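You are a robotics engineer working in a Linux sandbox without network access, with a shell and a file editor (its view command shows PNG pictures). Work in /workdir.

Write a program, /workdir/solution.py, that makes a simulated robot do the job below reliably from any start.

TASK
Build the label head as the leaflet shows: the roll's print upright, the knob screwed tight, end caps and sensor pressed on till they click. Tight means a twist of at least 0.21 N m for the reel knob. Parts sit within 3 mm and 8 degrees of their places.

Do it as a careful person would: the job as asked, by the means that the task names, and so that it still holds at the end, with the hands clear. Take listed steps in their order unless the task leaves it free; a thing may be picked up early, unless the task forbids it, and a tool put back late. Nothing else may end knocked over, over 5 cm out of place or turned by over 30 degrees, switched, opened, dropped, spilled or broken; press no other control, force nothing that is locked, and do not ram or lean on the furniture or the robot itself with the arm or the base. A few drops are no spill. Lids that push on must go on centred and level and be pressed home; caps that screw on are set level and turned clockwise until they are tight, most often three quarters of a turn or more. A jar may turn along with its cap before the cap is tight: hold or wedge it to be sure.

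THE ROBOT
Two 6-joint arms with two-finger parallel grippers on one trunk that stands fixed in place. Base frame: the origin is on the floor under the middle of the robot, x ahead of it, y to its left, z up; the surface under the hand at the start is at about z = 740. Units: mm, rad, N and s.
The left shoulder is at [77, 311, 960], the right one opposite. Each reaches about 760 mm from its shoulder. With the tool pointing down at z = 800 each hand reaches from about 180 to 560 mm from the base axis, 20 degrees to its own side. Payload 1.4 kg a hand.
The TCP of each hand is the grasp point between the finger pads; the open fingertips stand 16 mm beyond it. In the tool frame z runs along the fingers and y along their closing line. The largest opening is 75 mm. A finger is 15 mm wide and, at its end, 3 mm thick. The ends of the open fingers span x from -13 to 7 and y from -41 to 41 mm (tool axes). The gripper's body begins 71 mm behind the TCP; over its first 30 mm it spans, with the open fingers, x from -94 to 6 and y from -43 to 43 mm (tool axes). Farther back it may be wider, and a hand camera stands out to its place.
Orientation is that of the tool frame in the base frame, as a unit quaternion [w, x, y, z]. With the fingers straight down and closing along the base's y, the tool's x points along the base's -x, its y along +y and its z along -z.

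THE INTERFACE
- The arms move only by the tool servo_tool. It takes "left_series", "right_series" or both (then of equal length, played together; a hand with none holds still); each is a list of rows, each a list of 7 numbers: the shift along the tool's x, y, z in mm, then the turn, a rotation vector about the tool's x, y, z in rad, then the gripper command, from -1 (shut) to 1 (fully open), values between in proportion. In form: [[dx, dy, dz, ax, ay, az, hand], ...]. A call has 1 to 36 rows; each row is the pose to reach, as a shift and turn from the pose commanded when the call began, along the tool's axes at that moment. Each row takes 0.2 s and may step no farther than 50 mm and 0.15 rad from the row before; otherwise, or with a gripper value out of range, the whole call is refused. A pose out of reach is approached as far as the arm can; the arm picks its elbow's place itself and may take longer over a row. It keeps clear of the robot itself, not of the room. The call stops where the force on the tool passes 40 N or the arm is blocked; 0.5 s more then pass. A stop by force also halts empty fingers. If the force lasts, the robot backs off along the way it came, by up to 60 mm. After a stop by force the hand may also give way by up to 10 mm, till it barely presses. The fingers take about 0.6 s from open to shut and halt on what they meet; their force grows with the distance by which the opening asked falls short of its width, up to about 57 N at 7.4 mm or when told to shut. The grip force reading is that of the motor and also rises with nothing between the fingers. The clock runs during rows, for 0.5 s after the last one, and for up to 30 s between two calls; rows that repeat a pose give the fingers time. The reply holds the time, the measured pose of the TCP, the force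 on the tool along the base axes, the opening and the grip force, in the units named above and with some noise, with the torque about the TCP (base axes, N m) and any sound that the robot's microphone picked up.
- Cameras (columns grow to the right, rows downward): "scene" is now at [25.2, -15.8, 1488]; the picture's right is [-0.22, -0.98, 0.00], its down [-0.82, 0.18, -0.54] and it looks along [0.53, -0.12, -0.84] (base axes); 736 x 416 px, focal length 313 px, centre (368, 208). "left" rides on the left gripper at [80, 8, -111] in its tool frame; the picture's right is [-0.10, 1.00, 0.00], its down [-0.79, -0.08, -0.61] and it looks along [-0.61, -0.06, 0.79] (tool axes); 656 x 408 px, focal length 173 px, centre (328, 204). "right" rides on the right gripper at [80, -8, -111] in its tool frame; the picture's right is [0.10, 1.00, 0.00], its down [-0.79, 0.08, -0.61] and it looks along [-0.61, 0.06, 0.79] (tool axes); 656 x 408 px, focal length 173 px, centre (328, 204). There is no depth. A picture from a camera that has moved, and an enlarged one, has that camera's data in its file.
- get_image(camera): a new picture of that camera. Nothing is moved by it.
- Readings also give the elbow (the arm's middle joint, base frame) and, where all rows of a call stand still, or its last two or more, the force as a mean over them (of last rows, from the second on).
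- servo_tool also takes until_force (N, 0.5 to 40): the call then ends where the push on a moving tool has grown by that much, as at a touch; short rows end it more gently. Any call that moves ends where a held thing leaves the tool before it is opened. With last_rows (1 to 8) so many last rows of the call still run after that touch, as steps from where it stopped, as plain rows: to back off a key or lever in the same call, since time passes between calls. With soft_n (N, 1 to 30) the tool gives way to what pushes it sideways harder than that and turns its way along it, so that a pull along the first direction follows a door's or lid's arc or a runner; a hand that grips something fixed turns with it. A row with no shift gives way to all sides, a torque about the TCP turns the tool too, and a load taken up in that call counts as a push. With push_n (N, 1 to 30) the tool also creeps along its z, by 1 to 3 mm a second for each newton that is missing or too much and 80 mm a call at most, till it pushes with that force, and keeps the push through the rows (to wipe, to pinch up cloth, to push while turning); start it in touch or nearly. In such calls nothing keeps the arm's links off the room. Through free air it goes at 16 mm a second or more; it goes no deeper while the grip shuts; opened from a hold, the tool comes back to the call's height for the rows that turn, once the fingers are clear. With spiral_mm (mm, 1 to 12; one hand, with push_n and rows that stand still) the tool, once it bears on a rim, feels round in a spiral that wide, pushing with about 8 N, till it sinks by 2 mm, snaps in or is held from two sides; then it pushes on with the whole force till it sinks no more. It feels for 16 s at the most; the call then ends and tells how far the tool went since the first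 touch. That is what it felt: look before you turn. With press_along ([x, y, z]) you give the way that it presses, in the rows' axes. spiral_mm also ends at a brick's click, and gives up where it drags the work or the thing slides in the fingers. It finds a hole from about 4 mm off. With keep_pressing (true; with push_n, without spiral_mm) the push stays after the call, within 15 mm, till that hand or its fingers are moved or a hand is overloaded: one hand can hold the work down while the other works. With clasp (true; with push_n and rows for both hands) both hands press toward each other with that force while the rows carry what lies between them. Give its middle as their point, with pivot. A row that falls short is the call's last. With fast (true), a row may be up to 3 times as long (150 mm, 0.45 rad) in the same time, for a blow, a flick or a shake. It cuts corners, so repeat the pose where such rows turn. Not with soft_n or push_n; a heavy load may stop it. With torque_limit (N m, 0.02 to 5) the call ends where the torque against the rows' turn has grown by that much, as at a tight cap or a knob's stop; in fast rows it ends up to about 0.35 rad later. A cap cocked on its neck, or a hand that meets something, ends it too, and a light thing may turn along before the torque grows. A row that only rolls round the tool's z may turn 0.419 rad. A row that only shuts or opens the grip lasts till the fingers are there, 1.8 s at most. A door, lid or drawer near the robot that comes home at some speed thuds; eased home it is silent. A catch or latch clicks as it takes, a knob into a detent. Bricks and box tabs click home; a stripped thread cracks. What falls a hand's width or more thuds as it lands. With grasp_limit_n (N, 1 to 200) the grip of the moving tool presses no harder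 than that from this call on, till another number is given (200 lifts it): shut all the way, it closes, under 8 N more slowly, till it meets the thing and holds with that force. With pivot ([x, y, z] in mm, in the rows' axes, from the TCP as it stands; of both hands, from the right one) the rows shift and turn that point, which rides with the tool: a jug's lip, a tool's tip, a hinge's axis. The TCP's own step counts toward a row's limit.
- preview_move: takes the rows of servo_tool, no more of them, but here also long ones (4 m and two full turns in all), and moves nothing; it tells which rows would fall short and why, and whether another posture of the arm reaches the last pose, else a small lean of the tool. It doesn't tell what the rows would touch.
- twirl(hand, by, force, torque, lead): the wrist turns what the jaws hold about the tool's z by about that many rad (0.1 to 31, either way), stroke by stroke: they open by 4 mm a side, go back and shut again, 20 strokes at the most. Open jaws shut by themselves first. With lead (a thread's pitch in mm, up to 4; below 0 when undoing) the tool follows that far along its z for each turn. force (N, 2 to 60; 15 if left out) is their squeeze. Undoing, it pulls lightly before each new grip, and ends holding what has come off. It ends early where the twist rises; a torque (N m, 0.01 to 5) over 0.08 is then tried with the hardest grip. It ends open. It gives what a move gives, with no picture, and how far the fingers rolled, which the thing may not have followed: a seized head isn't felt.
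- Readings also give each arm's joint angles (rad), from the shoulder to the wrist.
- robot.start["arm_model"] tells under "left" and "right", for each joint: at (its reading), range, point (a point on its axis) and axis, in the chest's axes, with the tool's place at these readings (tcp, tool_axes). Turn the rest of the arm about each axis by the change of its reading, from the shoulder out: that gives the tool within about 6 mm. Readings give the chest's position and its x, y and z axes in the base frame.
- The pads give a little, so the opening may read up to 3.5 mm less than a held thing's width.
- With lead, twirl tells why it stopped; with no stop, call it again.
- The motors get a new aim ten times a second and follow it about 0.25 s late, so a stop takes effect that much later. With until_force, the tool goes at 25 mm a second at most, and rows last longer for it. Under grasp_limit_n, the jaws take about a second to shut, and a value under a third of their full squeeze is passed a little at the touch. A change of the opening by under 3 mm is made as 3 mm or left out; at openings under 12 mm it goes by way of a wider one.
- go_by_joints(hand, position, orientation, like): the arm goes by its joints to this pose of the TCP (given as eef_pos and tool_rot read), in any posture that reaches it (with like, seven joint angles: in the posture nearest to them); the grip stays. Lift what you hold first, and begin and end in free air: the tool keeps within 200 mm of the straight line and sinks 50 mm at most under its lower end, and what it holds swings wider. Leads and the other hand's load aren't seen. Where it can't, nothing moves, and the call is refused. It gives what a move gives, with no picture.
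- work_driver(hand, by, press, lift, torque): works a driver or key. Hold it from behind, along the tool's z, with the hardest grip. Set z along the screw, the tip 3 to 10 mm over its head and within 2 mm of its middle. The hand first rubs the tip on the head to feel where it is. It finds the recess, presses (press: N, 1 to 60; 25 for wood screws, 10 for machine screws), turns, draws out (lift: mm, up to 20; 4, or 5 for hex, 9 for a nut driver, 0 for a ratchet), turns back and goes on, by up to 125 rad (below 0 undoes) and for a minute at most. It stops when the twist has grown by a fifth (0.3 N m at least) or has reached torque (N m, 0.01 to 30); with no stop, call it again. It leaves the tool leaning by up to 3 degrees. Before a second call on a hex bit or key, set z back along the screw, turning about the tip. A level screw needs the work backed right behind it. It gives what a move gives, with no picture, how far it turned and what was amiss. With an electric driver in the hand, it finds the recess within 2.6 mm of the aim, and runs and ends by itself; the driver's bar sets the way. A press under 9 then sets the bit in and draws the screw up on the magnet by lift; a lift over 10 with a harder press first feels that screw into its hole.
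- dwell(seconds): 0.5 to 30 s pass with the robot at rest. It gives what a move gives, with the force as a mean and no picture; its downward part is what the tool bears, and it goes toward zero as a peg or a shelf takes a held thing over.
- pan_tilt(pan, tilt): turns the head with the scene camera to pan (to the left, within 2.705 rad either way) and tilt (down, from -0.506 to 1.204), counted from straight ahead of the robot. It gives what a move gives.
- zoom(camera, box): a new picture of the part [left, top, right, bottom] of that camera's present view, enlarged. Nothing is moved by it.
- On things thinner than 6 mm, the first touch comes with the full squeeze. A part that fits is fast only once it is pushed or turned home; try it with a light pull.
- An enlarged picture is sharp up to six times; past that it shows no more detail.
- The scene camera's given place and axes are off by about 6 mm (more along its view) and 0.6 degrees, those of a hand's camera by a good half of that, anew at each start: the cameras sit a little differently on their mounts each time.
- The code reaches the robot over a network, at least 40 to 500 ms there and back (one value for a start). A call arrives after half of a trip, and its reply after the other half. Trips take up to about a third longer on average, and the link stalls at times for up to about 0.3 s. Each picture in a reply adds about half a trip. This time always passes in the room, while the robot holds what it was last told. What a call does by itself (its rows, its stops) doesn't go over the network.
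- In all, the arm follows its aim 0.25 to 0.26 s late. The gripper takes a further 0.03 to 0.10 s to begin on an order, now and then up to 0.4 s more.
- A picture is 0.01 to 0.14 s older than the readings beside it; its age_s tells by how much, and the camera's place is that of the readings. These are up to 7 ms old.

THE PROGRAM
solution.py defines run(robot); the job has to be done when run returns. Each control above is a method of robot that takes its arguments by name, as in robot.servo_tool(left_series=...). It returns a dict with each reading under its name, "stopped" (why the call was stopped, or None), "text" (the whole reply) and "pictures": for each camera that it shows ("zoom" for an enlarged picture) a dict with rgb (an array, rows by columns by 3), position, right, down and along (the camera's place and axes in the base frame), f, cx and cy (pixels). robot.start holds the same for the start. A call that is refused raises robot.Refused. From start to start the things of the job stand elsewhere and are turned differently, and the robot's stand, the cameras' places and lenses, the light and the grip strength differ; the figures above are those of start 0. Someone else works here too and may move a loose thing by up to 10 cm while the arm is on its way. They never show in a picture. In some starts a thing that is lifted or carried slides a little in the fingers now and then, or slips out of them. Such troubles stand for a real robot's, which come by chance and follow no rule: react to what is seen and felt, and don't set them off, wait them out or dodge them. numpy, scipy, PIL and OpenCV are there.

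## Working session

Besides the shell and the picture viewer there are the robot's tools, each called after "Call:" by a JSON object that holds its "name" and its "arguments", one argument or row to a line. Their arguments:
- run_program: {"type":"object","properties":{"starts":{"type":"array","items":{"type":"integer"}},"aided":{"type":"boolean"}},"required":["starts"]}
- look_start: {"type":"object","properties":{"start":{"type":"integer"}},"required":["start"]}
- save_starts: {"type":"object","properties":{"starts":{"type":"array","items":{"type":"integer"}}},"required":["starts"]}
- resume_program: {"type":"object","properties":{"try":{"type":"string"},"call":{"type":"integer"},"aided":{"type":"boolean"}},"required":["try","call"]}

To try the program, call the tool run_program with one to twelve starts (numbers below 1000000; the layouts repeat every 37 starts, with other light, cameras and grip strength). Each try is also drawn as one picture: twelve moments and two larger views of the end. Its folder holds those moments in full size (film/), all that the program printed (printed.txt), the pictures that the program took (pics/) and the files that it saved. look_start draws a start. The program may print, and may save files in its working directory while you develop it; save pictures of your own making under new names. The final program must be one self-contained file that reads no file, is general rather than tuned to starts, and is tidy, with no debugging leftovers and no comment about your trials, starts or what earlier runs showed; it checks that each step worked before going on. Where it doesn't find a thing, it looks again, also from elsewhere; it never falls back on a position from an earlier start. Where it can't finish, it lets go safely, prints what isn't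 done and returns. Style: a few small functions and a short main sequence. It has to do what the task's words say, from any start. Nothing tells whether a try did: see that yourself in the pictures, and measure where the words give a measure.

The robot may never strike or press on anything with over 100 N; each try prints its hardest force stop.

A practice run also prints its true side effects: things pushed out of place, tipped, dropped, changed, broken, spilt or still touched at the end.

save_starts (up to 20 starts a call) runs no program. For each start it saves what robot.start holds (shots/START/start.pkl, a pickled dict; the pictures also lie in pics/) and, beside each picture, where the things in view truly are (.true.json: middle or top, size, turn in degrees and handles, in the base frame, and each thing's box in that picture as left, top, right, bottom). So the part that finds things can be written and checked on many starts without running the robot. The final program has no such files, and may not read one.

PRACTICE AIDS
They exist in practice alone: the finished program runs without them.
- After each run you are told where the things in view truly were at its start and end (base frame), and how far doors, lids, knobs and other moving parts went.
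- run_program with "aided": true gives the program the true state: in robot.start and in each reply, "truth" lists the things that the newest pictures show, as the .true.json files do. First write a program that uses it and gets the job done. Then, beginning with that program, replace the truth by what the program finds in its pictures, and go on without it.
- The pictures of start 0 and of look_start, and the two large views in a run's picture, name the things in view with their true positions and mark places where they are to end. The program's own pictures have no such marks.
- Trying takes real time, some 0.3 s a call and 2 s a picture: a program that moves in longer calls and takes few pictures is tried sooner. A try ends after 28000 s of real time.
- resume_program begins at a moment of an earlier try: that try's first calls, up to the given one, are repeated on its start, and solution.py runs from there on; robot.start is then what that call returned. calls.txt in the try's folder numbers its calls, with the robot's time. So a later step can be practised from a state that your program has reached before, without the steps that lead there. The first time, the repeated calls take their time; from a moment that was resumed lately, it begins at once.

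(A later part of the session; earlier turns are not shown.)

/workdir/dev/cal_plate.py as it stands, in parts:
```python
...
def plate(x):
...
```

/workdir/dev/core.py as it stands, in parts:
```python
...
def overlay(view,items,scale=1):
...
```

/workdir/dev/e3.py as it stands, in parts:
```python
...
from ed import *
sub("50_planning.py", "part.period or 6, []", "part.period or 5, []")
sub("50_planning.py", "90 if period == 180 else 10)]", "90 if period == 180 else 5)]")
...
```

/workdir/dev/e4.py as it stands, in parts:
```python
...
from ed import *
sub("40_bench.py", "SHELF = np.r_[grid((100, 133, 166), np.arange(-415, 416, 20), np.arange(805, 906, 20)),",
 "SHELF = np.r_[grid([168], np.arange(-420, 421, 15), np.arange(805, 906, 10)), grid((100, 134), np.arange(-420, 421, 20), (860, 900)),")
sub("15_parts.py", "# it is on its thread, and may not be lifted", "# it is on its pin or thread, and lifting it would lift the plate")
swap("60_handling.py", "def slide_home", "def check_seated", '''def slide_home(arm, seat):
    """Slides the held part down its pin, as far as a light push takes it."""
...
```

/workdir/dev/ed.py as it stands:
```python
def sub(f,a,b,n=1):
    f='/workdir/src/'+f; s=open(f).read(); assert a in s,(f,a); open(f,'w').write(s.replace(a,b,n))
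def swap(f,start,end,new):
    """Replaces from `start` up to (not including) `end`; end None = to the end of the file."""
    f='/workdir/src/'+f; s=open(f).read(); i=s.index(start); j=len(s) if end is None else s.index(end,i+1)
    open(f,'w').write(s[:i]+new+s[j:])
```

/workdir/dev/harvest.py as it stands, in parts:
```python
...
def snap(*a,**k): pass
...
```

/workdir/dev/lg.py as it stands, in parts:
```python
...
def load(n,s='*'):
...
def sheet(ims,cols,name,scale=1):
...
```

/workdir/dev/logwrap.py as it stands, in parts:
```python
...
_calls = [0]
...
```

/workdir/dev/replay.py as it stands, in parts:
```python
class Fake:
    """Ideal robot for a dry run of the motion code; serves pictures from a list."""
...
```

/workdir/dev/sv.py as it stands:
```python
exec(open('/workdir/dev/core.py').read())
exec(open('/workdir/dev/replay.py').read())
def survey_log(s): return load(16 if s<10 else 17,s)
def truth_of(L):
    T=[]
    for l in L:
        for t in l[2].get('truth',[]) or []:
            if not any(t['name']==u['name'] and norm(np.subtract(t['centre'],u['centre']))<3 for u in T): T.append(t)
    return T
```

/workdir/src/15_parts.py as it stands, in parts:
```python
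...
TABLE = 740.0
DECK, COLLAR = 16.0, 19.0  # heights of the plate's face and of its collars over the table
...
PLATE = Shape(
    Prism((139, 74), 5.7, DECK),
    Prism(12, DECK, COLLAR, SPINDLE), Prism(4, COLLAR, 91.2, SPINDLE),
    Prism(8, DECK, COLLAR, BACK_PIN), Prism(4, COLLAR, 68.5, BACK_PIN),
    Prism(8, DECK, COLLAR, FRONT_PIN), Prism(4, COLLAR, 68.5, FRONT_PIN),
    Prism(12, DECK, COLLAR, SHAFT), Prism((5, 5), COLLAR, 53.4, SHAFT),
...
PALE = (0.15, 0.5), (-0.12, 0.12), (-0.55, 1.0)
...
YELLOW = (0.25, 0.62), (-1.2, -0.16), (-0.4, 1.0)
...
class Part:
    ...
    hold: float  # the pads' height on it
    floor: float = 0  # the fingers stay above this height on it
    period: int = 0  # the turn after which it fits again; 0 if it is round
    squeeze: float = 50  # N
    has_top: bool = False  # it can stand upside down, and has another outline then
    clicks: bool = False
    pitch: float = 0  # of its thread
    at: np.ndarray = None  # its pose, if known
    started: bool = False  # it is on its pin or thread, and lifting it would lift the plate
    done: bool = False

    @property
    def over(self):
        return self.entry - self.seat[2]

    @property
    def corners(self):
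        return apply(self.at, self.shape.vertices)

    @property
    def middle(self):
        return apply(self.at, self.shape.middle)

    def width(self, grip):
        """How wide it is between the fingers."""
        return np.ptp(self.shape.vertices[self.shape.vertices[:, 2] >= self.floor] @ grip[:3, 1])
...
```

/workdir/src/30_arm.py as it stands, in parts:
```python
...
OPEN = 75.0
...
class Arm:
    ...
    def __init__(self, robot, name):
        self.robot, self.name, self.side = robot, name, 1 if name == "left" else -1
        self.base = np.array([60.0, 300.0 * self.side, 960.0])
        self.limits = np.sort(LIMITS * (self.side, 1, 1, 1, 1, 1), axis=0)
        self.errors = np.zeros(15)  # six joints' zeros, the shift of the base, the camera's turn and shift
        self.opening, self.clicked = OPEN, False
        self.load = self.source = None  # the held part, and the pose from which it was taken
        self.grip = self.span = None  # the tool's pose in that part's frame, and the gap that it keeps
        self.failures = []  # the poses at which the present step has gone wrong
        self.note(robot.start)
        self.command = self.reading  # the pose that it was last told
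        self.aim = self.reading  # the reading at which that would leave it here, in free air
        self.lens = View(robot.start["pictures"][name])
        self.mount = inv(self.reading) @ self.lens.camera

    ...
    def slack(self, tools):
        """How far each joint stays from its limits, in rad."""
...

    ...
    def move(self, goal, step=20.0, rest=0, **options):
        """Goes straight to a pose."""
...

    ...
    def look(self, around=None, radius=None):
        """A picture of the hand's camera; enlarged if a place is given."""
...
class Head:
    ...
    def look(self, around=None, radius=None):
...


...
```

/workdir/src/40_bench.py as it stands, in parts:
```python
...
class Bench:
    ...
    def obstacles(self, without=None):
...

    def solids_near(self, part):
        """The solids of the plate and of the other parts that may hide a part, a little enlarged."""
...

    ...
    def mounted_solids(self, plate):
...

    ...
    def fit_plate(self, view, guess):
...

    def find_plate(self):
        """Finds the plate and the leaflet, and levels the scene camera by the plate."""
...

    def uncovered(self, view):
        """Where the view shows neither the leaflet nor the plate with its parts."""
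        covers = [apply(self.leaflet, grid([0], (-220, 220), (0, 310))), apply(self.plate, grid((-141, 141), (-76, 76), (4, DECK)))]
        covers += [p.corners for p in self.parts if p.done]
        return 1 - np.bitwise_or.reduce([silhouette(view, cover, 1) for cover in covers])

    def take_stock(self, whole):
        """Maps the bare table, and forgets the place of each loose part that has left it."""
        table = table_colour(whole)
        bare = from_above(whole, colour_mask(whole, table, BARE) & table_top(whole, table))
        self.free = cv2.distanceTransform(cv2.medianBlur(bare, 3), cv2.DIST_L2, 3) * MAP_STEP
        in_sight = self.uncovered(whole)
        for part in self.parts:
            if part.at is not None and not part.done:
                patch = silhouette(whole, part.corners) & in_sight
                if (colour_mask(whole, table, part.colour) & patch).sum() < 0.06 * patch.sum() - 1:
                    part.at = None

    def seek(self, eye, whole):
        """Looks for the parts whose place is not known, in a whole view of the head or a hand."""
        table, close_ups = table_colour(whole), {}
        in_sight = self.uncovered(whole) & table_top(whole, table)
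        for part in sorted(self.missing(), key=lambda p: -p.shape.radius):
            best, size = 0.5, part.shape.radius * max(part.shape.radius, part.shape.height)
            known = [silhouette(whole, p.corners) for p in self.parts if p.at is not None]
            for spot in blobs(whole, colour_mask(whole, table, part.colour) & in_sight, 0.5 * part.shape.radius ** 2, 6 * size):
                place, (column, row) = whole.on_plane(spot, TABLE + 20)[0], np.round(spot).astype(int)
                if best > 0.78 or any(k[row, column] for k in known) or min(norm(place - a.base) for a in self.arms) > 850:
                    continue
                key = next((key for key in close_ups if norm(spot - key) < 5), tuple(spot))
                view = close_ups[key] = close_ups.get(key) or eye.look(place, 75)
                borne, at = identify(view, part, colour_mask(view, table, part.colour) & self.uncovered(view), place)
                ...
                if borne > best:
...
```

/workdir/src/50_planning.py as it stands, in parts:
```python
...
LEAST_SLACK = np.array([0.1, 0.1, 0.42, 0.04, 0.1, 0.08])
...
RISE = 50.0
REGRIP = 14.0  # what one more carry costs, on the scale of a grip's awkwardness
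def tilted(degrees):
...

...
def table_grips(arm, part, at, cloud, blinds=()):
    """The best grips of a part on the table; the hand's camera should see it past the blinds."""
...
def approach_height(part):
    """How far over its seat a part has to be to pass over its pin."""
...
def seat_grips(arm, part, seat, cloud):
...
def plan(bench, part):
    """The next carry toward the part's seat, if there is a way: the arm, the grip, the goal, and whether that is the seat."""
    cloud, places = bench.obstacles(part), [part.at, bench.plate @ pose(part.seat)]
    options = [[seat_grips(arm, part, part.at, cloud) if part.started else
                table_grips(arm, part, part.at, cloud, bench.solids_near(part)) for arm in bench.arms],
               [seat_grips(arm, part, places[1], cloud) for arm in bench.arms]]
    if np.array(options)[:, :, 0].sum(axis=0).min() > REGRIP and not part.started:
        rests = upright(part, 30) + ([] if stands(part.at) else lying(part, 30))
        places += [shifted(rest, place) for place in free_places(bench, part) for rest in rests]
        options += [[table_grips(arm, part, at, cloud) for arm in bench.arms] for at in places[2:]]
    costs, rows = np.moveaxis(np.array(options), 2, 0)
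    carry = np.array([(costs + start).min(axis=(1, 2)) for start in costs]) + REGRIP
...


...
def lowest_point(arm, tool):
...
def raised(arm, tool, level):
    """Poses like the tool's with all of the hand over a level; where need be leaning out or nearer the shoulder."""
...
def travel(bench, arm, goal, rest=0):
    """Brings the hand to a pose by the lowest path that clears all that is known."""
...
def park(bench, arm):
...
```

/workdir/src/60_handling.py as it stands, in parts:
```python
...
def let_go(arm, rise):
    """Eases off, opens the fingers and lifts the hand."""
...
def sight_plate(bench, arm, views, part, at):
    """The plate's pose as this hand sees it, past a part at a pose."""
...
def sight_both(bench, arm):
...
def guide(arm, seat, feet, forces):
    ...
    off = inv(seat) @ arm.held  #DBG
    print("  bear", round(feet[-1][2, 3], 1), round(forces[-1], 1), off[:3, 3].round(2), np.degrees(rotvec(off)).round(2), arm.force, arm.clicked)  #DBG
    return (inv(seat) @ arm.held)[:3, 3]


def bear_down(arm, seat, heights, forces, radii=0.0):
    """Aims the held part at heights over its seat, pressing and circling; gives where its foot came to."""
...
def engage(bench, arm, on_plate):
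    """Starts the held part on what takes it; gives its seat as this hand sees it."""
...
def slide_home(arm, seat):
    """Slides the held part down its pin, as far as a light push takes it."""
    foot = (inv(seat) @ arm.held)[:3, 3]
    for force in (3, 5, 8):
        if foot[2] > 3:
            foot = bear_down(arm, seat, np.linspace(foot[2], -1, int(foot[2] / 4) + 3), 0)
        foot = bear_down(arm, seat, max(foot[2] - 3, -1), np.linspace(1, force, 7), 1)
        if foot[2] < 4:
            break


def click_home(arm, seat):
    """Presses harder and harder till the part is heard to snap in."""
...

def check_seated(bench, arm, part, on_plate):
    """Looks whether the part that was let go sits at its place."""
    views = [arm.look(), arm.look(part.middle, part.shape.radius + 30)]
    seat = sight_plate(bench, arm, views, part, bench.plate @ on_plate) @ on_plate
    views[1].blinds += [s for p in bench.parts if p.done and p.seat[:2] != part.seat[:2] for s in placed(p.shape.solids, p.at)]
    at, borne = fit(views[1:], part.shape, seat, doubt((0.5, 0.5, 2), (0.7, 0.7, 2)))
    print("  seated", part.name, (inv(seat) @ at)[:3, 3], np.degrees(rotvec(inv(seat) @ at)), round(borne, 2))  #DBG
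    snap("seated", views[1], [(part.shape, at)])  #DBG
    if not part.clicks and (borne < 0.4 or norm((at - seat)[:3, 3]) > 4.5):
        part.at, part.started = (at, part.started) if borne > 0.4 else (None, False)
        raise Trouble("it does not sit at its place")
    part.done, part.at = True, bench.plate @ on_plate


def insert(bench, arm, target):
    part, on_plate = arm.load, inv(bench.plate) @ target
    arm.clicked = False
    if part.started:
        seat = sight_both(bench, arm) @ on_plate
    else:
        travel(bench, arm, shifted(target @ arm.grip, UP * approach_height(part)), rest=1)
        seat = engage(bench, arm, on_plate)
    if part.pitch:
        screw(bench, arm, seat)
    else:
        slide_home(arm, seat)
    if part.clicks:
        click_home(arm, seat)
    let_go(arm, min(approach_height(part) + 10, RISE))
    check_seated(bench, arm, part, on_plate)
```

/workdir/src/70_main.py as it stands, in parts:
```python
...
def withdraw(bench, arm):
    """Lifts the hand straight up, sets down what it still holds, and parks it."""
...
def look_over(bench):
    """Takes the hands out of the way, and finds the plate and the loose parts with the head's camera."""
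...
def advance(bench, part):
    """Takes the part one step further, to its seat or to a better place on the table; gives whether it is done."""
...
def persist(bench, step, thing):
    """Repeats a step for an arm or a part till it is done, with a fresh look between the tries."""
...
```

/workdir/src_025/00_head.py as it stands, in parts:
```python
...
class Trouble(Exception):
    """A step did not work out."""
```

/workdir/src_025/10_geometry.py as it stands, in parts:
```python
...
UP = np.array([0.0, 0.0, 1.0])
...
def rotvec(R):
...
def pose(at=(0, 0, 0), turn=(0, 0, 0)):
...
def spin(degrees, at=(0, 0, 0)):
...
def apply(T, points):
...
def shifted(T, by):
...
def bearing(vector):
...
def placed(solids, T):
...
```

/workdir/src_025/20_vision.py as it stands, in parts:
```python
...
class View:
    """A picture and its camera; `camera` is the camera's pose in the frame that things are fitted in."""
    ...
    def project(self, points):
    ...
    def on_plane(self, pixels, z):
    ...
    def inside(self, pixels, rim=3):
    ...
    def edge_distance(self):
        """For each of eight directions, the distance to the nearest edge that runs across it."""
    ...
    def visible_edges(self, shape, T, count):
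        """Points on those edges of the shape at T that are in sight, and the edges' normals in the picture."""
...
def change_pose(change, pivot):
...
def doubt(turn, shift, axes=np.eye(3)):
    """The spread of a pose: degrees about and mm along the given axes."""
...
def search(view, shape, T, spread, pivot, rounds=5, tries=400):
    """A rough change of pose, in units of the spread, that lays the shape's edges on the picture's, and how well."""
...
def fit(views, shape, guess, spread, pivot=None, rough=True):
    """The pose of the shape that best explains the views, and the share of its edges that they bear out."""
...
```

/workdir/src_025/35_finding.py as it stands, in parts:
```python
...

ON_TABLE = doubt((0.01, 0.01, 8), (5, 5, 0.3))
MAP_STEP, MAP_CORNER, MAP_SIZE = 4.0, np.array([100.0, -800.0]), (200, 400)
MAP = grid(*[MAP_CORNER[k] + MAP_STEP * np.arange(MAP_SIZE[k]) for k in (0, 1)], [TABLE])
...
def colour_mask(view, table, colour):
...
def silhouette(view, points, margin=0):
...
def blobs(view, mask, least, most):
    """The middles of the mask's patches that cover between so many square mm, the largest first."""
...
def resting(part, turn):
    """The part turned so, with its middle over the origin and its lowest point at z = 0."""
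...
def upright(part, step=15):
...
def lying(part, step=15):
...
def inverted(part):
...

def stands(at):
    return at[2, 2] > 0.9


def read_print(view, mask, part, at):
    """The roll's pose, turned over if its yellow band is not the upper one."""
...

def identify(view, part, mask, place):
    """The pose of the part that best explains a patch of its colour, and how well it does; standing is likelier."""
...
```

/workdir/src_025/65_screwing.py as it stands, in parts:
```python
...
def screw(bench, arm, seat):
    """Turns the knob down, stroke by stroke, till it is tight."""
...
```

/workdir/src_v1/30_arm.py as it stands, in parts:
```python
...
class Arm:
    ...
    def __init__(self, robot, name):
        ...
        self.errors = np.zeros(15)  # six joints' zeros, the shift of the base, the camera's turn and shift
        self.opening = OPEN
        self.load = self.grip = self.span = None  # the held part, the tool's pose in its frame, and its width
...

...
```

```bash
cd /workdir && cat > dev/e5.py <<'EOF'
import sys; sys.path.insert(0, "dev")
from ed import *
swap("60_handling.py", "def check_seated", None, '''def check_seated(bench, arm, part, on_plate):
    """Looks whether the part that was let go sits at its place."""
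    views = [arm.look(), arm.look(part.middle, part.shape.radius + 30)]
    seat = sight_plate(bench, arm, views, part, bench.plate @ on_plate) @ on_plate
    views[1].blinds += [s for p in bench.parts if p.done and p.seat[:2] != part.seat[:2] for s in placed(p.shape.solids, p.at)]
    guesses = [shifted(seat, UP * height) for height in np.arange(0, max((part.at - seat)[2, 3], 1), 5)]
    at, borne = max((fit(views[1:], part.shape, guess, doubt((0.5, 0.5, 2), (0.7, 0.7, 2))) for guess in guesses),
                    key=lambda result: result[1])
    print("  seated", part.name, (inv(seat) @ at)[:3, 3], np.degrees(rotvec(inv(seat) @ at)), round(borne, 2))  #DBG
    snap("seated", views[1], [(part.shape, at)])  #DBG
    part.done = arm.clicked if part.clicks else borne > 0.4 and norm((at - seat)[:3, 3]) < 4.5
    if not part.done:
        part.at, part.started = (at, True) if borne > 0.4 else (None, False)
        raise Trouble("it did not click" if part.clicks else "it does not sit at its place")
    part.at = bench.plate @ on_plate


def insert(bench, arm, target):
    part, on_plate = arm.load, inv(bench.plate) @ target
    if part.started:
        seat = sight_both(bench, arm) @ on_plate
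    else:
        travel(bench, arm, shifted(target @ arm.grip, UP * approach_height(part)), rest=1)
        seat = engage(bench, arm, on_plate)
    if part.pitch:
        screw(bench, arm, seat)
    else:
        slide_home(arm, seat)
    if part.clicks:
        click_home(arm, seat)
    part.started = True
    let_go(arm, min(approach_height(part) + 10, RISE))
    check_seated(bench, arm, part, on_plate)


''')
sub("60_handling.py", '''    foot = (inv(seat) @ arm.held)[:3, 3]
    for force in range(6, 36, 3):
        foot = bear_down(arm, seat, foot[2], [force - 2, force - 1, force])
        if arm.clicked or norm(foot[:2]) > 6:
            break
    bear_down(arm, seat, foot[2], np.r_[force + 2, force + 2, np.linspace(force, 0, 7)])
''', '''    foot = (inv(seat) @ arm.held)[:3, 3]
    for force in range(6, 36, 3):
        foot = bear_down(arm, seat, foot[2], [force - 2, force - 1, force])
        if arm.clicked:
            break
        if norm(foot[:2]) > 6 and not arm.load.started:
            raise Trouble("it slid off")
    bear_down(arm, seat, foot[2], np.r_[force + 2, force + 2, np.linspace(force, 0, 7)])
''')
sub("60_handling.py", '''        travel(bench, arm, shifted(target @ arm.grip, UP * approach_height(part)), rest=1)
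        seat = engage''', '''        travel(bench, arm, shifted(target @ arm.grip, UP * approach_height(part)), rest=1)
        arm.clicked = False
        seat = engage''')
EOF
python dev/e5.py; grep -n "clicked" src/*.py | cut -c1-140
```

```text
src/30_arm.py:67:        self.opening, self.clicked = OPEN, False
src/30_arm.py:81:        self.clicked |= any(sound in (reply.get("heard") or "") for sound in ("snap", "click"))
src/60_handling.py:153:    print("  bear", round(feet[-1][2, 3], 1), round(forces[-1], 1), off[:3, 3].round(2), np.degrees(rotvec(off)).roun
src/60_handling.py:220:        if arm.clicked:
src/60_handling.py:237:    part.done = arm.clicked if part.clicks else borne > 0.4 and norm((at - seat)[:3, 3]) < 4.5
src/60_handling.py:250:        arm.clicked = False
```

```bash
cd /workdir && cat > dev/e6.py <<'EOF'
import sys; sys.path.insert(0, "dev")
from ed import *
sub("30_arm.py", "self.opening, self.clicked = OPEN, False", "self.opening = OPEN")
sub("30_arm.py", '''        self.clicked |= any(sound in (reply.get("heard") or "") for sound in ("snap", "click"))
''', '''        if self.load and any(sound in (reply.get("heard") or "") for sound in ("snap", "click")):
            self.load.clicked = True
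''')
sub("30_arm.py", "        self.load = self.source = None", "        self.load = self.source = None")
sub("15_parts.py", "    done: bool = False\n", "    clicked: bool = False\n    done: bool = False\n")
sub("60_handling.py", "arm.force, arm.clicked)", "arm.force, arm.load.clicked)")
sub("60_handling.py", "        if arm.clicked:\n", "        if arm.load.clicked:\n")
sub("60_handling.py", "part.done = arm.clicked if", "part.done = part.clicked if")
sub("60_handling.py", "        arm.clicked = False\n", "")
swap("50_planning.py", "    cloud, places = bench.obstacles(part), [part.at", "        rests = upright(part, 30)", '''    cloud, places = bench.obstacles(part), [part.at, bench.plate @ pose(part.seat)]
    if part.started:
        places[1][:3, :3] = part.at[:3, :3]
        options = [[seat_grips(arm, part, part.at, cloud) for arm in bench.arms]] * 2
    else:
        options = [[table_grips(arm, part, part.at, cloud, bench.solids_near(part)) for arm in bench.arms],
                   [seat_grips(arm, part, places[1], cloud) for arm in bench.arms]]
    if np.array(options)[:, :, 0].sum(axis=0).min() > REGRIP and not part.started:
''')
EOF
python dev/e6.py; cat > dev/x_drop.py <<'EOF'

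_insert = insert
_rng = [None]
DROP = set()
def insert(bench, arm, target):
    part = arm.load
    if part.name not in DROP:
        return _insert(bench, arm, target)
    DROP.discard(part.name)
    rng = _rng[0]
    for k in range(100):
        spot = apply(bench.plate, (rng.uniform(-125, 125), rng.uniform(-60, 60), 0))
        if any(norm(spot - s) < 85 for s in _spots) and k < 80: continue
        goal = shifted(target, np.r_[spot[:2] - target[:2, 3], 0]) @ arm.grip
        goal = shifted(goal, UP * (TABLE + 105 - lowest_point(arm, goal)))
        if (arm.slack(goal) > LEAST_SLACK).all(): break
    _spots.append(spot)
    travel(bench, arm, goal)
    arm.load = None
    arm.opening = min(OPEN, arm.span + 14)
    arm.move(shifted(goal, np.r_[rng.uniform(-30, 30, 2), 0]), 12, rest=4)
    print("DROPPED", part.name, spot, "call", _calls[0])
    raise Trouble("dropped for practice")
_spots = []
def run(robot):
    import pickle
    bench = Bench(robot)
    for arm in bench.arms:
        persist(bench, calibrate, arm)
    key = int(abs(bench.plate[1, 3]))
    _rng[0] = np.random.default_rng(key)
    P = bench.parts
    mode = MODE(bench)
    mount, drop = [P[k] for k in mode[0]], [P[k] for k in mode[1]]
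    for part in mount:
        persist(bench, advance, part)
    DROP.update(p.name for p in drop)
    for part in drop:
        for k in range(6):
            try:
                if k: look_over(bench)
                advance(bench, part)
            except Trouble as t:
                print("T", t)
                if "practice" in str(t): break
        for arm in bench.arms: withdraw(bench, arm)
        whole = bench.find_plate()
        views = [whole, bench.head.look(bench.plate[:3, 3] + 30 * UP, 150)]
        views += [bench.head.look(_spots[-1] + 30 * UP, 90)]
        arm = min(bench.arms, key=lambda arm: norm(arm.base - bench.plate[:3, 3]))
        tool = spin(bearing(bench.plate[:3, 3] - arm.base), bench.plate[:3, 3]) @ pose((-20, 0, 0)) @ tilted(0)
        try:
            travel(bench, arm, next(raised(arm, tool, 870)), rest=1)
            views.append(arm.look())
        except (Trouble, StopIteration): pass
        park(bench, arm)
        pickle.dump(dict(part=P.index(part), plate=bench.plate, leaflet=bench.leaflet, state=[(p.at, p.done) for p in P], views=[(v.rgb, v.f, v.centre, v.camera, v.blinds) for v in views]), open(f"drop_{P.index(part)}.pkl", "wb"))
def MODE(bench):
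    x, y = bench.plate[:2, 3]
    print("PLATE", x, y)
    return {0: ([], [0, 2, 4]), 1: ([0, 1, 2, 4, 8], [5, 6, 10, 3])}[int(norm(bench.plate[:2, 3] - (456, 32)) < 30)]
EOF
dev/mk.sh dev/x_drop.py
```

```text
(no output)
```

Call:
{"name": "run_program", "arguments": {
  "starts": [41,14],
  "aided": true
}}

```text
start 41: the program ran to its end; ended at 434 s after 272 calls; force stops 0; side effects: none; picture: runs/030_start41/film.png
truly, at the start (base frame, mm): label head plate middle [456.0, 32.0, 786.0], turned 8.0 degrees; reel hub middle [302.0, 219.0, 762.0], turned -93.0 degrees; narrow label roll middle [271.0, 335.0, 760.0], turned 32.0 degrees; reel disc middle [407.0, 249.0, 747.0], turned 163.0 degrees; guide roller middle [481.0, -96.0, 761.0], turned -152.0 degrees; guide roller middle [417.0, 355.0, 761.0], turned -91.0 degrees; drive roller middle [310.0, -278.0, 761.0], turned 56.0 degrees; card core middle [385.0, -214.0, 761.0], turned 30.0 degrees; peel block middle [293.0, -177.0, 761.0], turned 141.0 degrees; reel knob middle [497.0, 170.0, 748.0], turned -131.0 degrees; end cap middle [418.0, -144.0, 747.0], turned -154.0 degrees; end cap middle [375.0, -333.0, 747.0], turned -42.0 degrees; gap sensor middle [547.0, -424.0, 749.0], turned 141.0 degrees
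truly, at the end (base frame, mm): label head plate middle [456.0, 32.0, 786.0], turned 8.0 degrees; reel hub middle [364.0, 39.0, 781.0], turned -89.0 degrees; narrow label roll middle [365.0, 39.0, 782.0], turned -8.0 degrees; reel disc middle [364.0, 39.0, 811.0], turned 169.0 degrees; guide roller middle [438.0, 70.0, 780.0], turned 147.0 degrees; guide roller middle [455.0, 41.0, 777.0], turned 138.0 degrees; drive roller middle [310.0, -278.0, 761.0], turned 56.0 degrees; card core middle [556.0, 82.0, 780.0], turned 106.0 degrees; peel block middle [530.0, -3.0, 783.0], turned -173.0 degrees; reel knob middle [319.0, 71.0, 764.0], turned -98.0 degrees; end cap middle [418.0, -144.0, 747.0], turned -154.0 degrees; end cap middle [376.0, -13.0, 763.0], turned 17.0 degrees; gap sensor middle [547.0, -424.0, 749.0], turned 141.0 degrees
...........................................................................................................................................................................................................................................................................................................................................................................................................................................................................................................................................................................................................................................................................................................................................................................................................................................................................................................................................................................................................................................................................................................................................................................................................................................................................................................................................................................................................................................................................................................................................................................................................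........................................................................................................................................................................................................................................................................................................................................................................................................................................................................................................................................................................................................................................................................................................................................................................................................................................................................................................................................................................................

start 14: the program ran to its end; ended at 226 s after 137 calls; force stops 0; side effects: none; picture: runs/030_start14/film.png
truly, at the start (base frame, mm): label head plate middle [472.0, -101.0, 786.0], turned -12.0 degrees; reel hub middle [411.0, 352.0, 762.0], turned -51.0 degrees; narrow label roll middle [624.0, 254.0, 760.0], turned -32.0 degrees; reel disc middle [475.0, 91.0, 747.0], turned 123.0 degrees; guide roller middle [344.0, 222.0, 761.0], turned -10.0 degrees; guide roller middle [578.0, 29.0, 761.0], turned -109.0 degrees; drive roller middle [665.0, -143.0, 761.0], turned -9.0 degrees; card core middle [424.0, -418.0, 761.0], turned -116.0 degrees; peel block middle [680.0, -62.0, 761.0], turned -105.0 degrees; reel knob middle [677.0, 119.0, 748.0], turned -179.0 degrees; end cap middle [329.0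, -244.0, 747.0], turned -17.0 degrees; end cap middle [548.0, -404.0, 747.0], turned -137.0 degrees; gap sensor middle [415.0, -345.0, 749.0], turned 28.0 degrees
truly, at the end (base frame, mm): label head plate middle [472.0, -101.0, 786.0], turned -12.0 degrees; reel hub middle [293.0, 35.0, 762.0], turned -147.0 degrees; narrow label roll middle [624.0, 254.0, 760.0], turned -32.0 degrees; reel disc middle [334.0, -41.0, 761.0], turned 90.0 degrees; guide roller middle [344.0, 222.0, 761.0], turned -10.0 degrees; guide roller middle [435.0, -95.0, 777.0], turned -92.0 degrees; drive roller middle [665.0, -143.0, 761.0], turned -9.0 degrees; card core middle [424.0, -418.0, 761.0], turned -116.0 degrees; peel block middle [680.0, -62.0, 761.0], turned -105.0 degrees; reel knob middle [677.0, 119.0, 748.0], turned -179.0 degrees; end cap middle [329.0, -244.0, 747.0], turned -17.0 degrees; end cap middle [548.0, -404.0, 747.0], turned -137.0 degrees; gap sensor middle [415.0, -345.0, 749.0], turned 28.0 degrees
.......................................................................................................................................................................................................................................................................................................................................................................................................................................................................................................................................................................................................................................................................................................................................................................................................................................................................................................................................................................................................................................................................................................................................................................................................................................................................................................................................................................................................................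............................................................................................................................................................................................................................................................................................................................................................................................................................................................................................................................................................................................................................................................................................................................................................................................................................................................................................................................................................................................................................................................................................................................................................................
```

```bash
cd /workdir && cat > dev/t14.py <<'EOF'
exec(open('/workdir/dev/lg.py').read())
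ims=[]
for f in ('030_start41/drop_3','030_start14/drop_4'):
    d=pickle.load(open(f'/workdir/runs/{f}.pkl','rb'))
    ims+=[d['views'][1][0], d['views'][-1][0]]
sheet(ims,2,'a')
EOF
python dev/t14.py; grep -h "DROPPED\|^T " runs/030*/printed.txt
```

```text
T it is no longer where it was
DROPPED reel hub [360.88 -26.6  740.  ] call 79
T dropped for practice
DROPPED reel disc [347.75 -52.88 740.  ] call 103
T dropped for practice
DROPPED back guide roller [428.86 -85.46 740.  ] call 126
T dropped for practice
DROPPED front guide roller [454.62  47.18 740.  ] call 197
T dropped for practice
DROPPED back end cap [371.63  -4.83 740.  ] call 218
T dropped for practice
DROPPED peel block [532.68   4.44 740.  ] call 240
T dropped for practice
DROPPED reel knob [324.56  69.67 740.  ] call 261
T dropped for practice
```

View /workdir/pics/a.png

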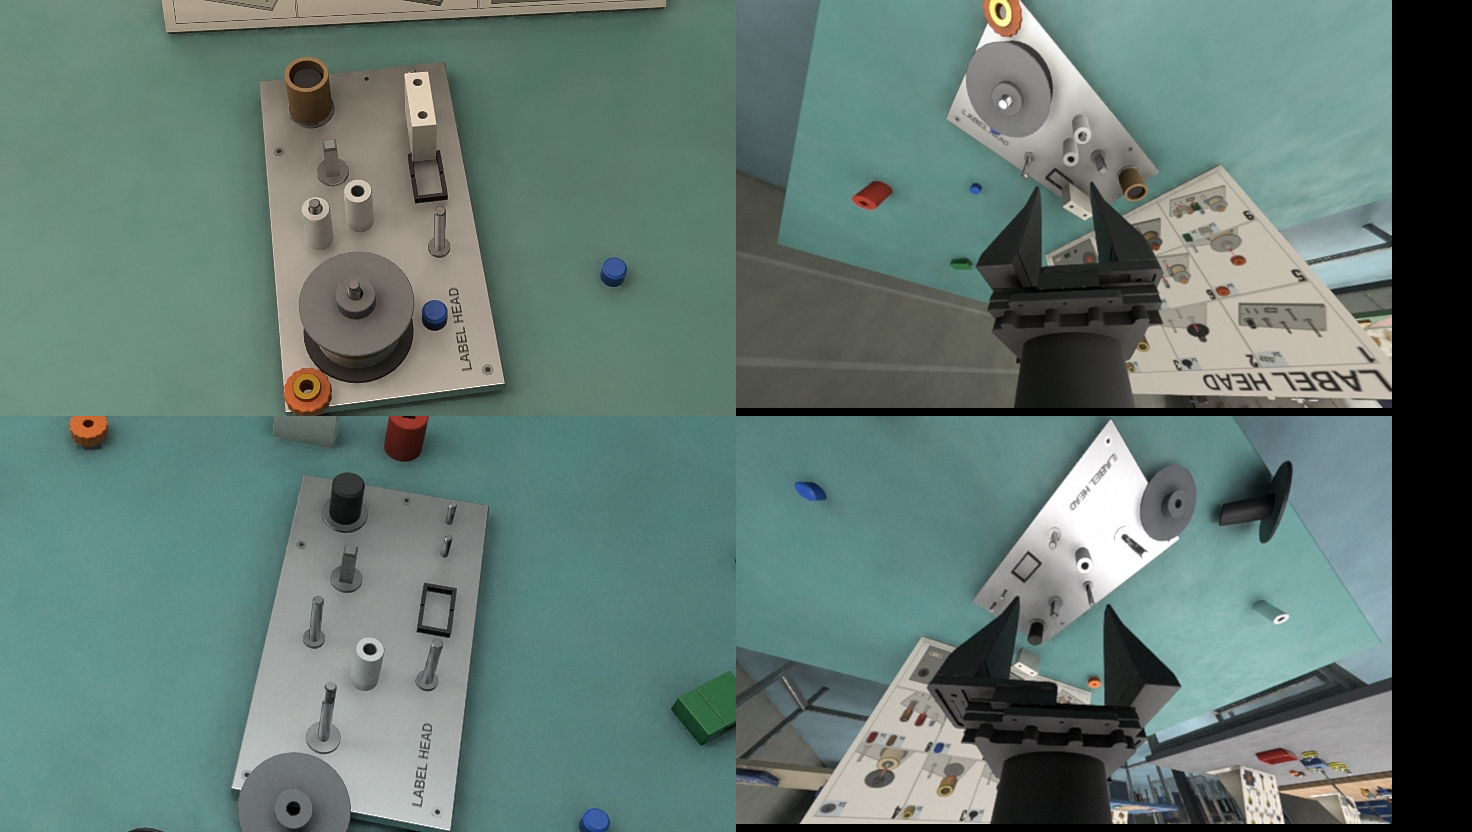

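```bash
cd /workdir && cat > dev/e7.py <<'EOF'
import sys; sys.path.insert(0, "dev")
from ed import *
sub("15_parts.py", "    started: bool = False", "    troubles: int = 0  # how often a step with it has gone wrong\n    started: bool = False")
sub("15_parts.py", '''    @property
    def corners(self):''', '''    @property
    def astray(self):
        """Whether it may have fallen anywhere, and may lean on something."""
        return self.troubles > 1

    @property
    def corners(self):''')
sub("35_finding.py", "ON_TABLE = doubt((0.01, 0.01, 8), (5, 5, 0.3))\n", "FLAT, LEANING = doubt((0.01, 0.01, 8), (5, 5, 0.3)), doubt(9, (6, 6, 4))\n")
sub("35_finding.py", '''def stands(at):''', '''def leaning(part):
    return [resting(part, spin(yaw) @ pose(turn=(0, np.radians(tilt), 0)) @ rest)
            for yaw, tilt in grid(range(0, 360, 30), range(10, 180, 20)) for rest in upright(part, 45)]


def stands(at):''')
swap("35_finding.py", "def identify", None, '''def identify(view, part, mask, place, floor):
    """The pose of the part on a floor that best explains what is seen at a place, and how well; standing is likelier."""
    results = []
    for spread, rests in [(FLAT, upright(part) + lying(part) + inverted(part)), (LEANING, leaning(part))][:1 + part.astray]:
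        trials = []
        for rest in rests:
            top = apply(rest, part.shape.vertices)[:, 2].max()
            height = top / 2 if part.astray else top if part.colour is PALE else part.floor or 0.7 * top
            guess = shifted(rest, view.on_plane(view.project(place), floor + height)[0] - UP * height)
            change, match = search(view, part.shape, guess, spread, apply(guess, part.shape.middle), 3, 60)
            trials.append((match + 0.2 * stands(rest), change_pose(spread @ change, apply(guess, part.shape.middle)) @ guess))
        for _, guess in sorted(trials, key=lambda trial: -trial[0])[:6]:
            at, borne = fit([view], part.shape, guess, spread / 2)
            corners = apply(at, part.shape.vertices)
            top = silhouette(view, corners[corners[:, 2] > corners[:, 2].max() - 4])
            borne *= min(1.0, (mask & top).sum() / (0.3 * top.sum() + 1))
            results.append((borne - 0.1 * (not stands(at)) - 0.1 * (spread is LEANING), at))
    borne, at = max(results, key=lambda result: result[0])
    return borne, read_print(view, mask, part, at) if part.colour is YELLOW else at


''')
swap("40_bench.py", "    def uncovered", "    def take_stock", '''    def uncovered(self, view, with_deck=False):
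        """Where the view shows neither the leaflet nor the plate with its parts."""
        covers = [apply(self.leaflet, grid([0], (-220, 220), (0, 310)))] + [p.corners for p in self.parts if p.done]
        covers += [] if with_deck else [apply(self.plate, grid((-141, 141), (-76, 76), (4, DECK)))]
        return 1 - np.bitwise_or.reduce([silhouette(view, cover, 1) for cover in covers])

    def strays(self, eye):
        """The places on and beside the plate that show edges which nothing known explains."""
        view = eye.look(self.plate[:3, 3] + 30 * UP, 170)
        seen, _ = self.fit_plate(view, self.plate)
        known = np.zeros(view.rgb.shape[:2], np.uint8)
        column, row = np.round(view.project(apply(seen, view.visible_edges(PLATE, seen, 4000)[0]))).astype(int).T
        known[row, column] = 1
        known |= np.bitwise_or.reduce([silhouette(view, p.corners) for p in self.parts if p.at is not None])
        edges = (view.edge_distance.min(axis=0) == 0) & (cv2.dilate(known, np.ones((7, 7))) == 0) & self.uncovered(view, True)
        edges &= silhouette(view, apply(seen, grid((-170, 170), (-105, 105), (0, 50))))
        return view.on_plane(np.array(blobs(view, cv2.morphologyEx(edges, cv2.MORPH_CLOSE, np.ones((21, 21))), 60, 9000)[:6]).reshape(-1, 2), TABLE + 30)

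''')
swap("40_bench.py", "            for spot in blobs(whole", None, '''            spots = blobs(whole, colour_mask(whole, table, part.colour) & in_sight, 0.5 * part.shape.radius ** 2, 6 * size)
            if part.astray:
                spots += [spot for spot in whole.project(self.strays(eye)) if whole.inside(spot)]
            for spot in spots:
                place, (column, row) = whole.on_plane(spot, TABLE + 20)[0], np.round(spot).astype(int)
                if best > 0.78 or any(k[row, column] for k in known) or min(norm(place - a.base) for a in self.arms) > 850:
                    continue
                key = next((key for key in close_ups if norm(spot - key) < 5), tuple(spot))
                view = close_ups[key] = close_ups.get(key) or eye.look(place, 75)
                on_deck = part.astray and (abs(apply(inv(self.plate), place)[:2]) < (145, 80)).all()
                if part.astray:
                    view.blinds = view.blinds + placed(PLATE.solids[on_deck:], self.plate) + self.mounted_solids(self.plate)
                mask = colour_mask(view, table, part.colour) & self.uncovered(view, part.astray)
                borne, at = identify(view, part, mask, place, TABLE + DECK * on_deck)
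                print("  seek", part.name, place.round(), round(borne, 2), at[:3, 3].round(), round(at[2, 2], 1))  #DBG
                if part.astray: snap("stray", view, [(part.shape, at)])  #DBG
                if borne > best:
                    best, part.at = borne, at


''')
sub("40_bench.py", "on_deck = part.astray and (abs(apply(inv(self.plate), place)[:2]) < (145, 80)).all()", "on_deck = int(part.astray and (abs(apply(inv(self.plate), place)[:2]) < (145, 80)).all())")
EOF
python dev/e7.py; cat dev/core.py; cat dev/replay.py | head -30; cat dev/snap.py | head -5
```

```text
import glob,sys
sys.path.insert(0,'/workdir/dev')
from lg import *
for _f in sorted(glob.glob('/workdir/src/*.py')): exec(compile(open(_f).read(),_f,'exec'))
def overlay(view,items,scale=1):
    im=cv2.resize(view.rgb,None,fx=scale,fy=scale,interpolation=cv2.INTER_CUBIC)
    for it in items:
        shape,T=it[:2]; col=it[2] if len(it)>2 else (255,0,255)
        pts,_=view.visible_edges(shape,T,500)
        for p in view.project(apply(T,pts)): cv2.circle(im,tuple(np.round(((p+.5)*scale-.5)*8).astype(int)),5,col,-1,cv2.LINE_AA,3)
    return im
def toolpose(o,h):
    q=o[h+'_tool_rot']; return pose(o[h+'_eef_pos'],Rotation.from_quat([*q[1:],q[0]]).as_rotvec())
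def truepose(t): return spin(t['yaw'],[t['centre'][0],t['centre'][1],740])
class Fake:
    """Ideal robot for a dry run of the motion code; serves pictures from a list."""
    class Refused(Exception): pass
    def __init__(s,start,pictures): s.start=start; s.o=dict(start); s.pics=list(pictures); s.t=0
    def servo_tool(s,**kw):
        for h in ('left','right'):
            rows=kw.get(h+'_series')
            if rows:
                a=np.array([[0]*7]+rows); d=np.diff(a,axis=0); assert len(rows)<=36 and norm(d[:,:3],axis=1).max()<=50 and norm(d[:,3:6],axis=1).max()<=.15,(d.round(2))
                T=toolpose(s.o,h)@pose(rows[-1][:3],rows[-1][3:6]); q=Rotation.from_matrix(T[:3,:3]).as_quat(); s.o[h+'_eef_pos']=T[:3,3]; s.o[h+'_tool_rot']=[q[3],*q[:3]]; s.t+=.2*len(rows)+.5
        return s.o
    def pan_tilt(s,**kw): return s.o
    def get_image(s,camera): return {'pictures':{camera:s.pics.pop(0)}}
    def zoom(s,camera,box): return {'pictures':{'zoom':s.pics.pop(0)}}

# ---- development pictures ----
np.set_printoptions(precision=2, suppress=True, linewidth=200)
_snaps = [0]
def snap(name, view, items, free=()):
```

```bash
cd /workdir && cat > dev/t15.py <<'EOF'
exec(open('/workdir/dev/core.py').read())
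import time,io,contextlib
def snap(*a): pass
START=pickle.load(open('/workdir/shots/0/start.pkl','rb'))
def mk(v):
    rgb,f,c,cam,bl=v
    w=View(dict(rgb=rgb,f=f,cx=c[0]+.5,cy=c[1]+.5,position=cam[:3,3],right=cam[:3,0],down=cam[:3,1],along=cam[:3,2])); w.blinds=list(bl); return w
class Eye:
    def __init__(s,views): s.v=views
    def look(s,around=None,radius=None):
        if around is None: return mk(s.v[0])
        if radius>100: return mk(s.v[1])
        for k in (2,1,0):
            w=mk(s.v[k])
            if w.inside(w.project(around),70) or k==0: return w
ims=[]
for f in sys.argv[1:]:
    d=pickle.load(open(f'/workdir/runs/{f}.pkl','rb'))
    b=Bench(Fake(START,[])); b.plate,b.leaflet=d['plate'],d['leaflet']
    for p,(at,done) in zip(b.parts,d['state']): p.at,p.done=at,done
    part=b.parts[d['part']]; part.troubles=2; part.at=None
    b.missing=lambda: [part]
    e=Eye(d['views']); t0=time.time(); b.seek(e,e.look()); print(f,part.name,None if part.at is None else (part.middle.round(),part.at[:3,2]),round(time.time()-t0))
    if part.at is not None:
        v=e.look(part.middle,75); im=overlay(v,[(part.shape,part.at)]); c=np.clip(v.project(part.middle).astype(int),(150,130),v.size-(150,130)); ims.append(im[c[1]-130:c[1]+130,c[0]-150:c[0]+150])
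sheet(ims,4,'a')
EOF
python dev/t15.py 030_start14/drop_{0,2,4} 030_start41/drop_{5,6,10,3}
```

```text
Traceback (most recent call last):
  File "/workdir/dev/t15.py", line 19, in <module>
    b=Bench(Fake(START,[])); b.plate,b.leaflet=d['plate'],d['leaflet']
            ^^^^
NameError: name 'Fake' is not defined. Did you mean: 'take'?
```

View /workdir/pics/a.png

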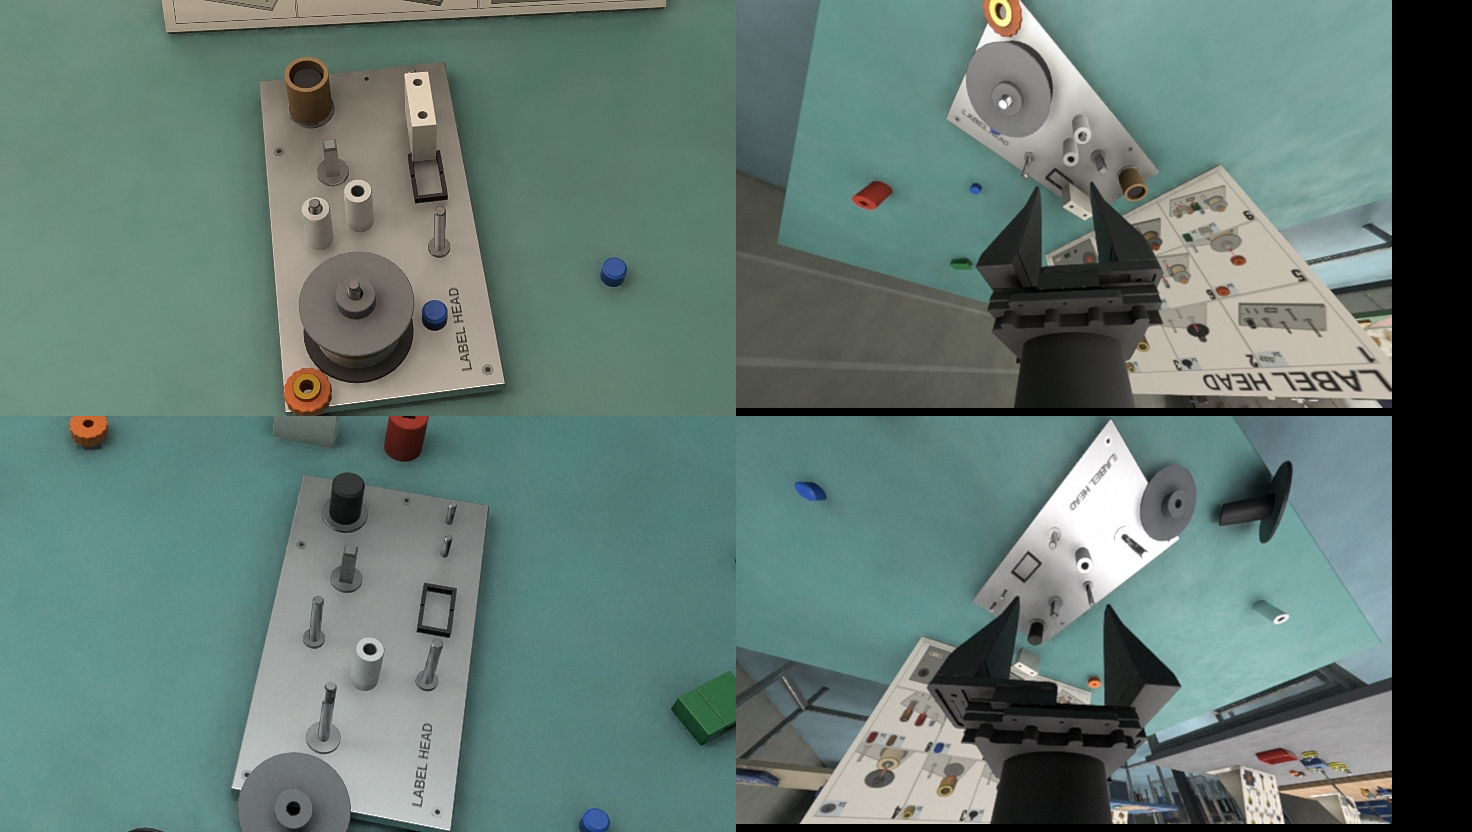

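```bash
cd /workdir && sed -i "1s#.*#exec(open('/workdir/dev/sv.py').read())#" dev/t15.py && python dev/t15.py 030_start14/drop_{0,2,4} 030_start41/drop_{5,6,10,3}
```

```text
  seek reel hub [276.  50. 760.] 0.78 [268.  54. 781.] -0.5
  seek reel hub [ 385. -135.  760.] 0.4 [ 363. -146.  789.] -0.1
  seek reel hub [646. -82. 760.] 0.47 [636. -69. 740.] 1.0
  seek reel hub [ 359. -121.  760.] 0.08 [ 357. -108.  756.] 1.0
  seek reel hub [346.   4. 760.] 0.03 [334.  -1. 756.] 1.0
  seek reel hub [578. -77. 760.] 0.39 [571. -78. 756.] 1.0
  seek reel hub [ 494. -143.  760.] 0.35 [ 465. -138.  759.] 1.0
030_start14/drop_0 reel hub (array([282.,  42., 770.]), array([ 0.68, -0.54, -0.5 ])) 7
  seek reel disc [714. -60. 760.] 0.77 [703. -56. 770.] 0.7
  seek reel disc [308. -29. 760.] 0.81 [336. -34. 738.] 1.0
030_start14/drop_2 reel disc (array([334., -34., 745.]), array([-0.29,  0.08,  0.95])) 2
  seek back guide roller [307. -30. 760.] 0.81 [321. -31. 746.] 0.9
030_start14/drop_4 back guide roller (array([314., -31., 766.]), array([-0.34, -0.04,  0.94])) 1
  seek front guide roller [ 653. -141.  760.] 0.53 [ 645. -122.  750.] 0.0
  seek front guide roller [613. 594. 760.] 0.7 [618. 635. 750.] -0.0
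  seek front guide roller [ 169. -493.  760.] 0.2 [ 181. -485.  750.] 0.0
  seek front guide roller [703. 592. 760.] 0.76 [688. 607. 749.] 1.0
  seek front guide roller [643. -40. 760.] 0.66 [651. -37. 738.] 0.8
  seek front guide roller [419. -15. 760.] 0.4 [426. -11. 764.] 0.9
  seek front guide roller [462.  51. 760.] 0.87 [453.  49. 756.] 1.0
030_start41/drop_5 front guide roller (array([453.,  49., 777.]), array([-0., -0.,  1.])) 10
  seek back end cap [347. -17. 760.] 0.0 [353. -19. 756.] 1.0
  seek back end cap [628.  88. 760.] 0.0 [650.  76. 740.] 1.0
  seek back end cap [462.  52. 760.] 0.0 [472.  48. 756.] 1.0
  seek back end cap [432. 109. 760.] 0.0 [425. 119. 756.] 1.0
  seek back end cap [555. -24. 760.] 0.0 [546. -30. 756.] 1.0
  seek back end cap [546.   9. 760.] 0.0 [553.  12. 756.] 1.0
030_start41/drop_6 back end cap None 9
  seek peel block [184. -74. 760.] 0.36 [183. -71. 740.] 1.0
  seek peel block [ 653. -142.  760.] 0.46 [ 625. -163.  781.] -0.4
  seek peel block [350. -18. 760.] 0.78 [347. -32. 756.] 1.0
  seek peel block [527.   4. 760.] 0.89 [525.   5. 764.] 1.0
030_start41/drop_10 peel block (array([527.,   5., 785.]), array([0.08, 0.01, 1.  ])) 11
  seek reel knob [523.   9. 760.] 0.0 [511.   7. 756.] 1.0
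  seek reel knob [635.  54. 760.] 0.0 [651.  28. 740.] 1.0
  seek reel knob [463.  51. 760.] 0.0 [451.  54. 756.] 1.0
  seek reel knob [544.  75. 760.] 0.0 [542.  89. 756.] 1.0
  seek reel knob [428.  -9. 760.] 0.0 [431. -22. 756.] 1.0
030_start41/drop_3 reel knob None 7
```

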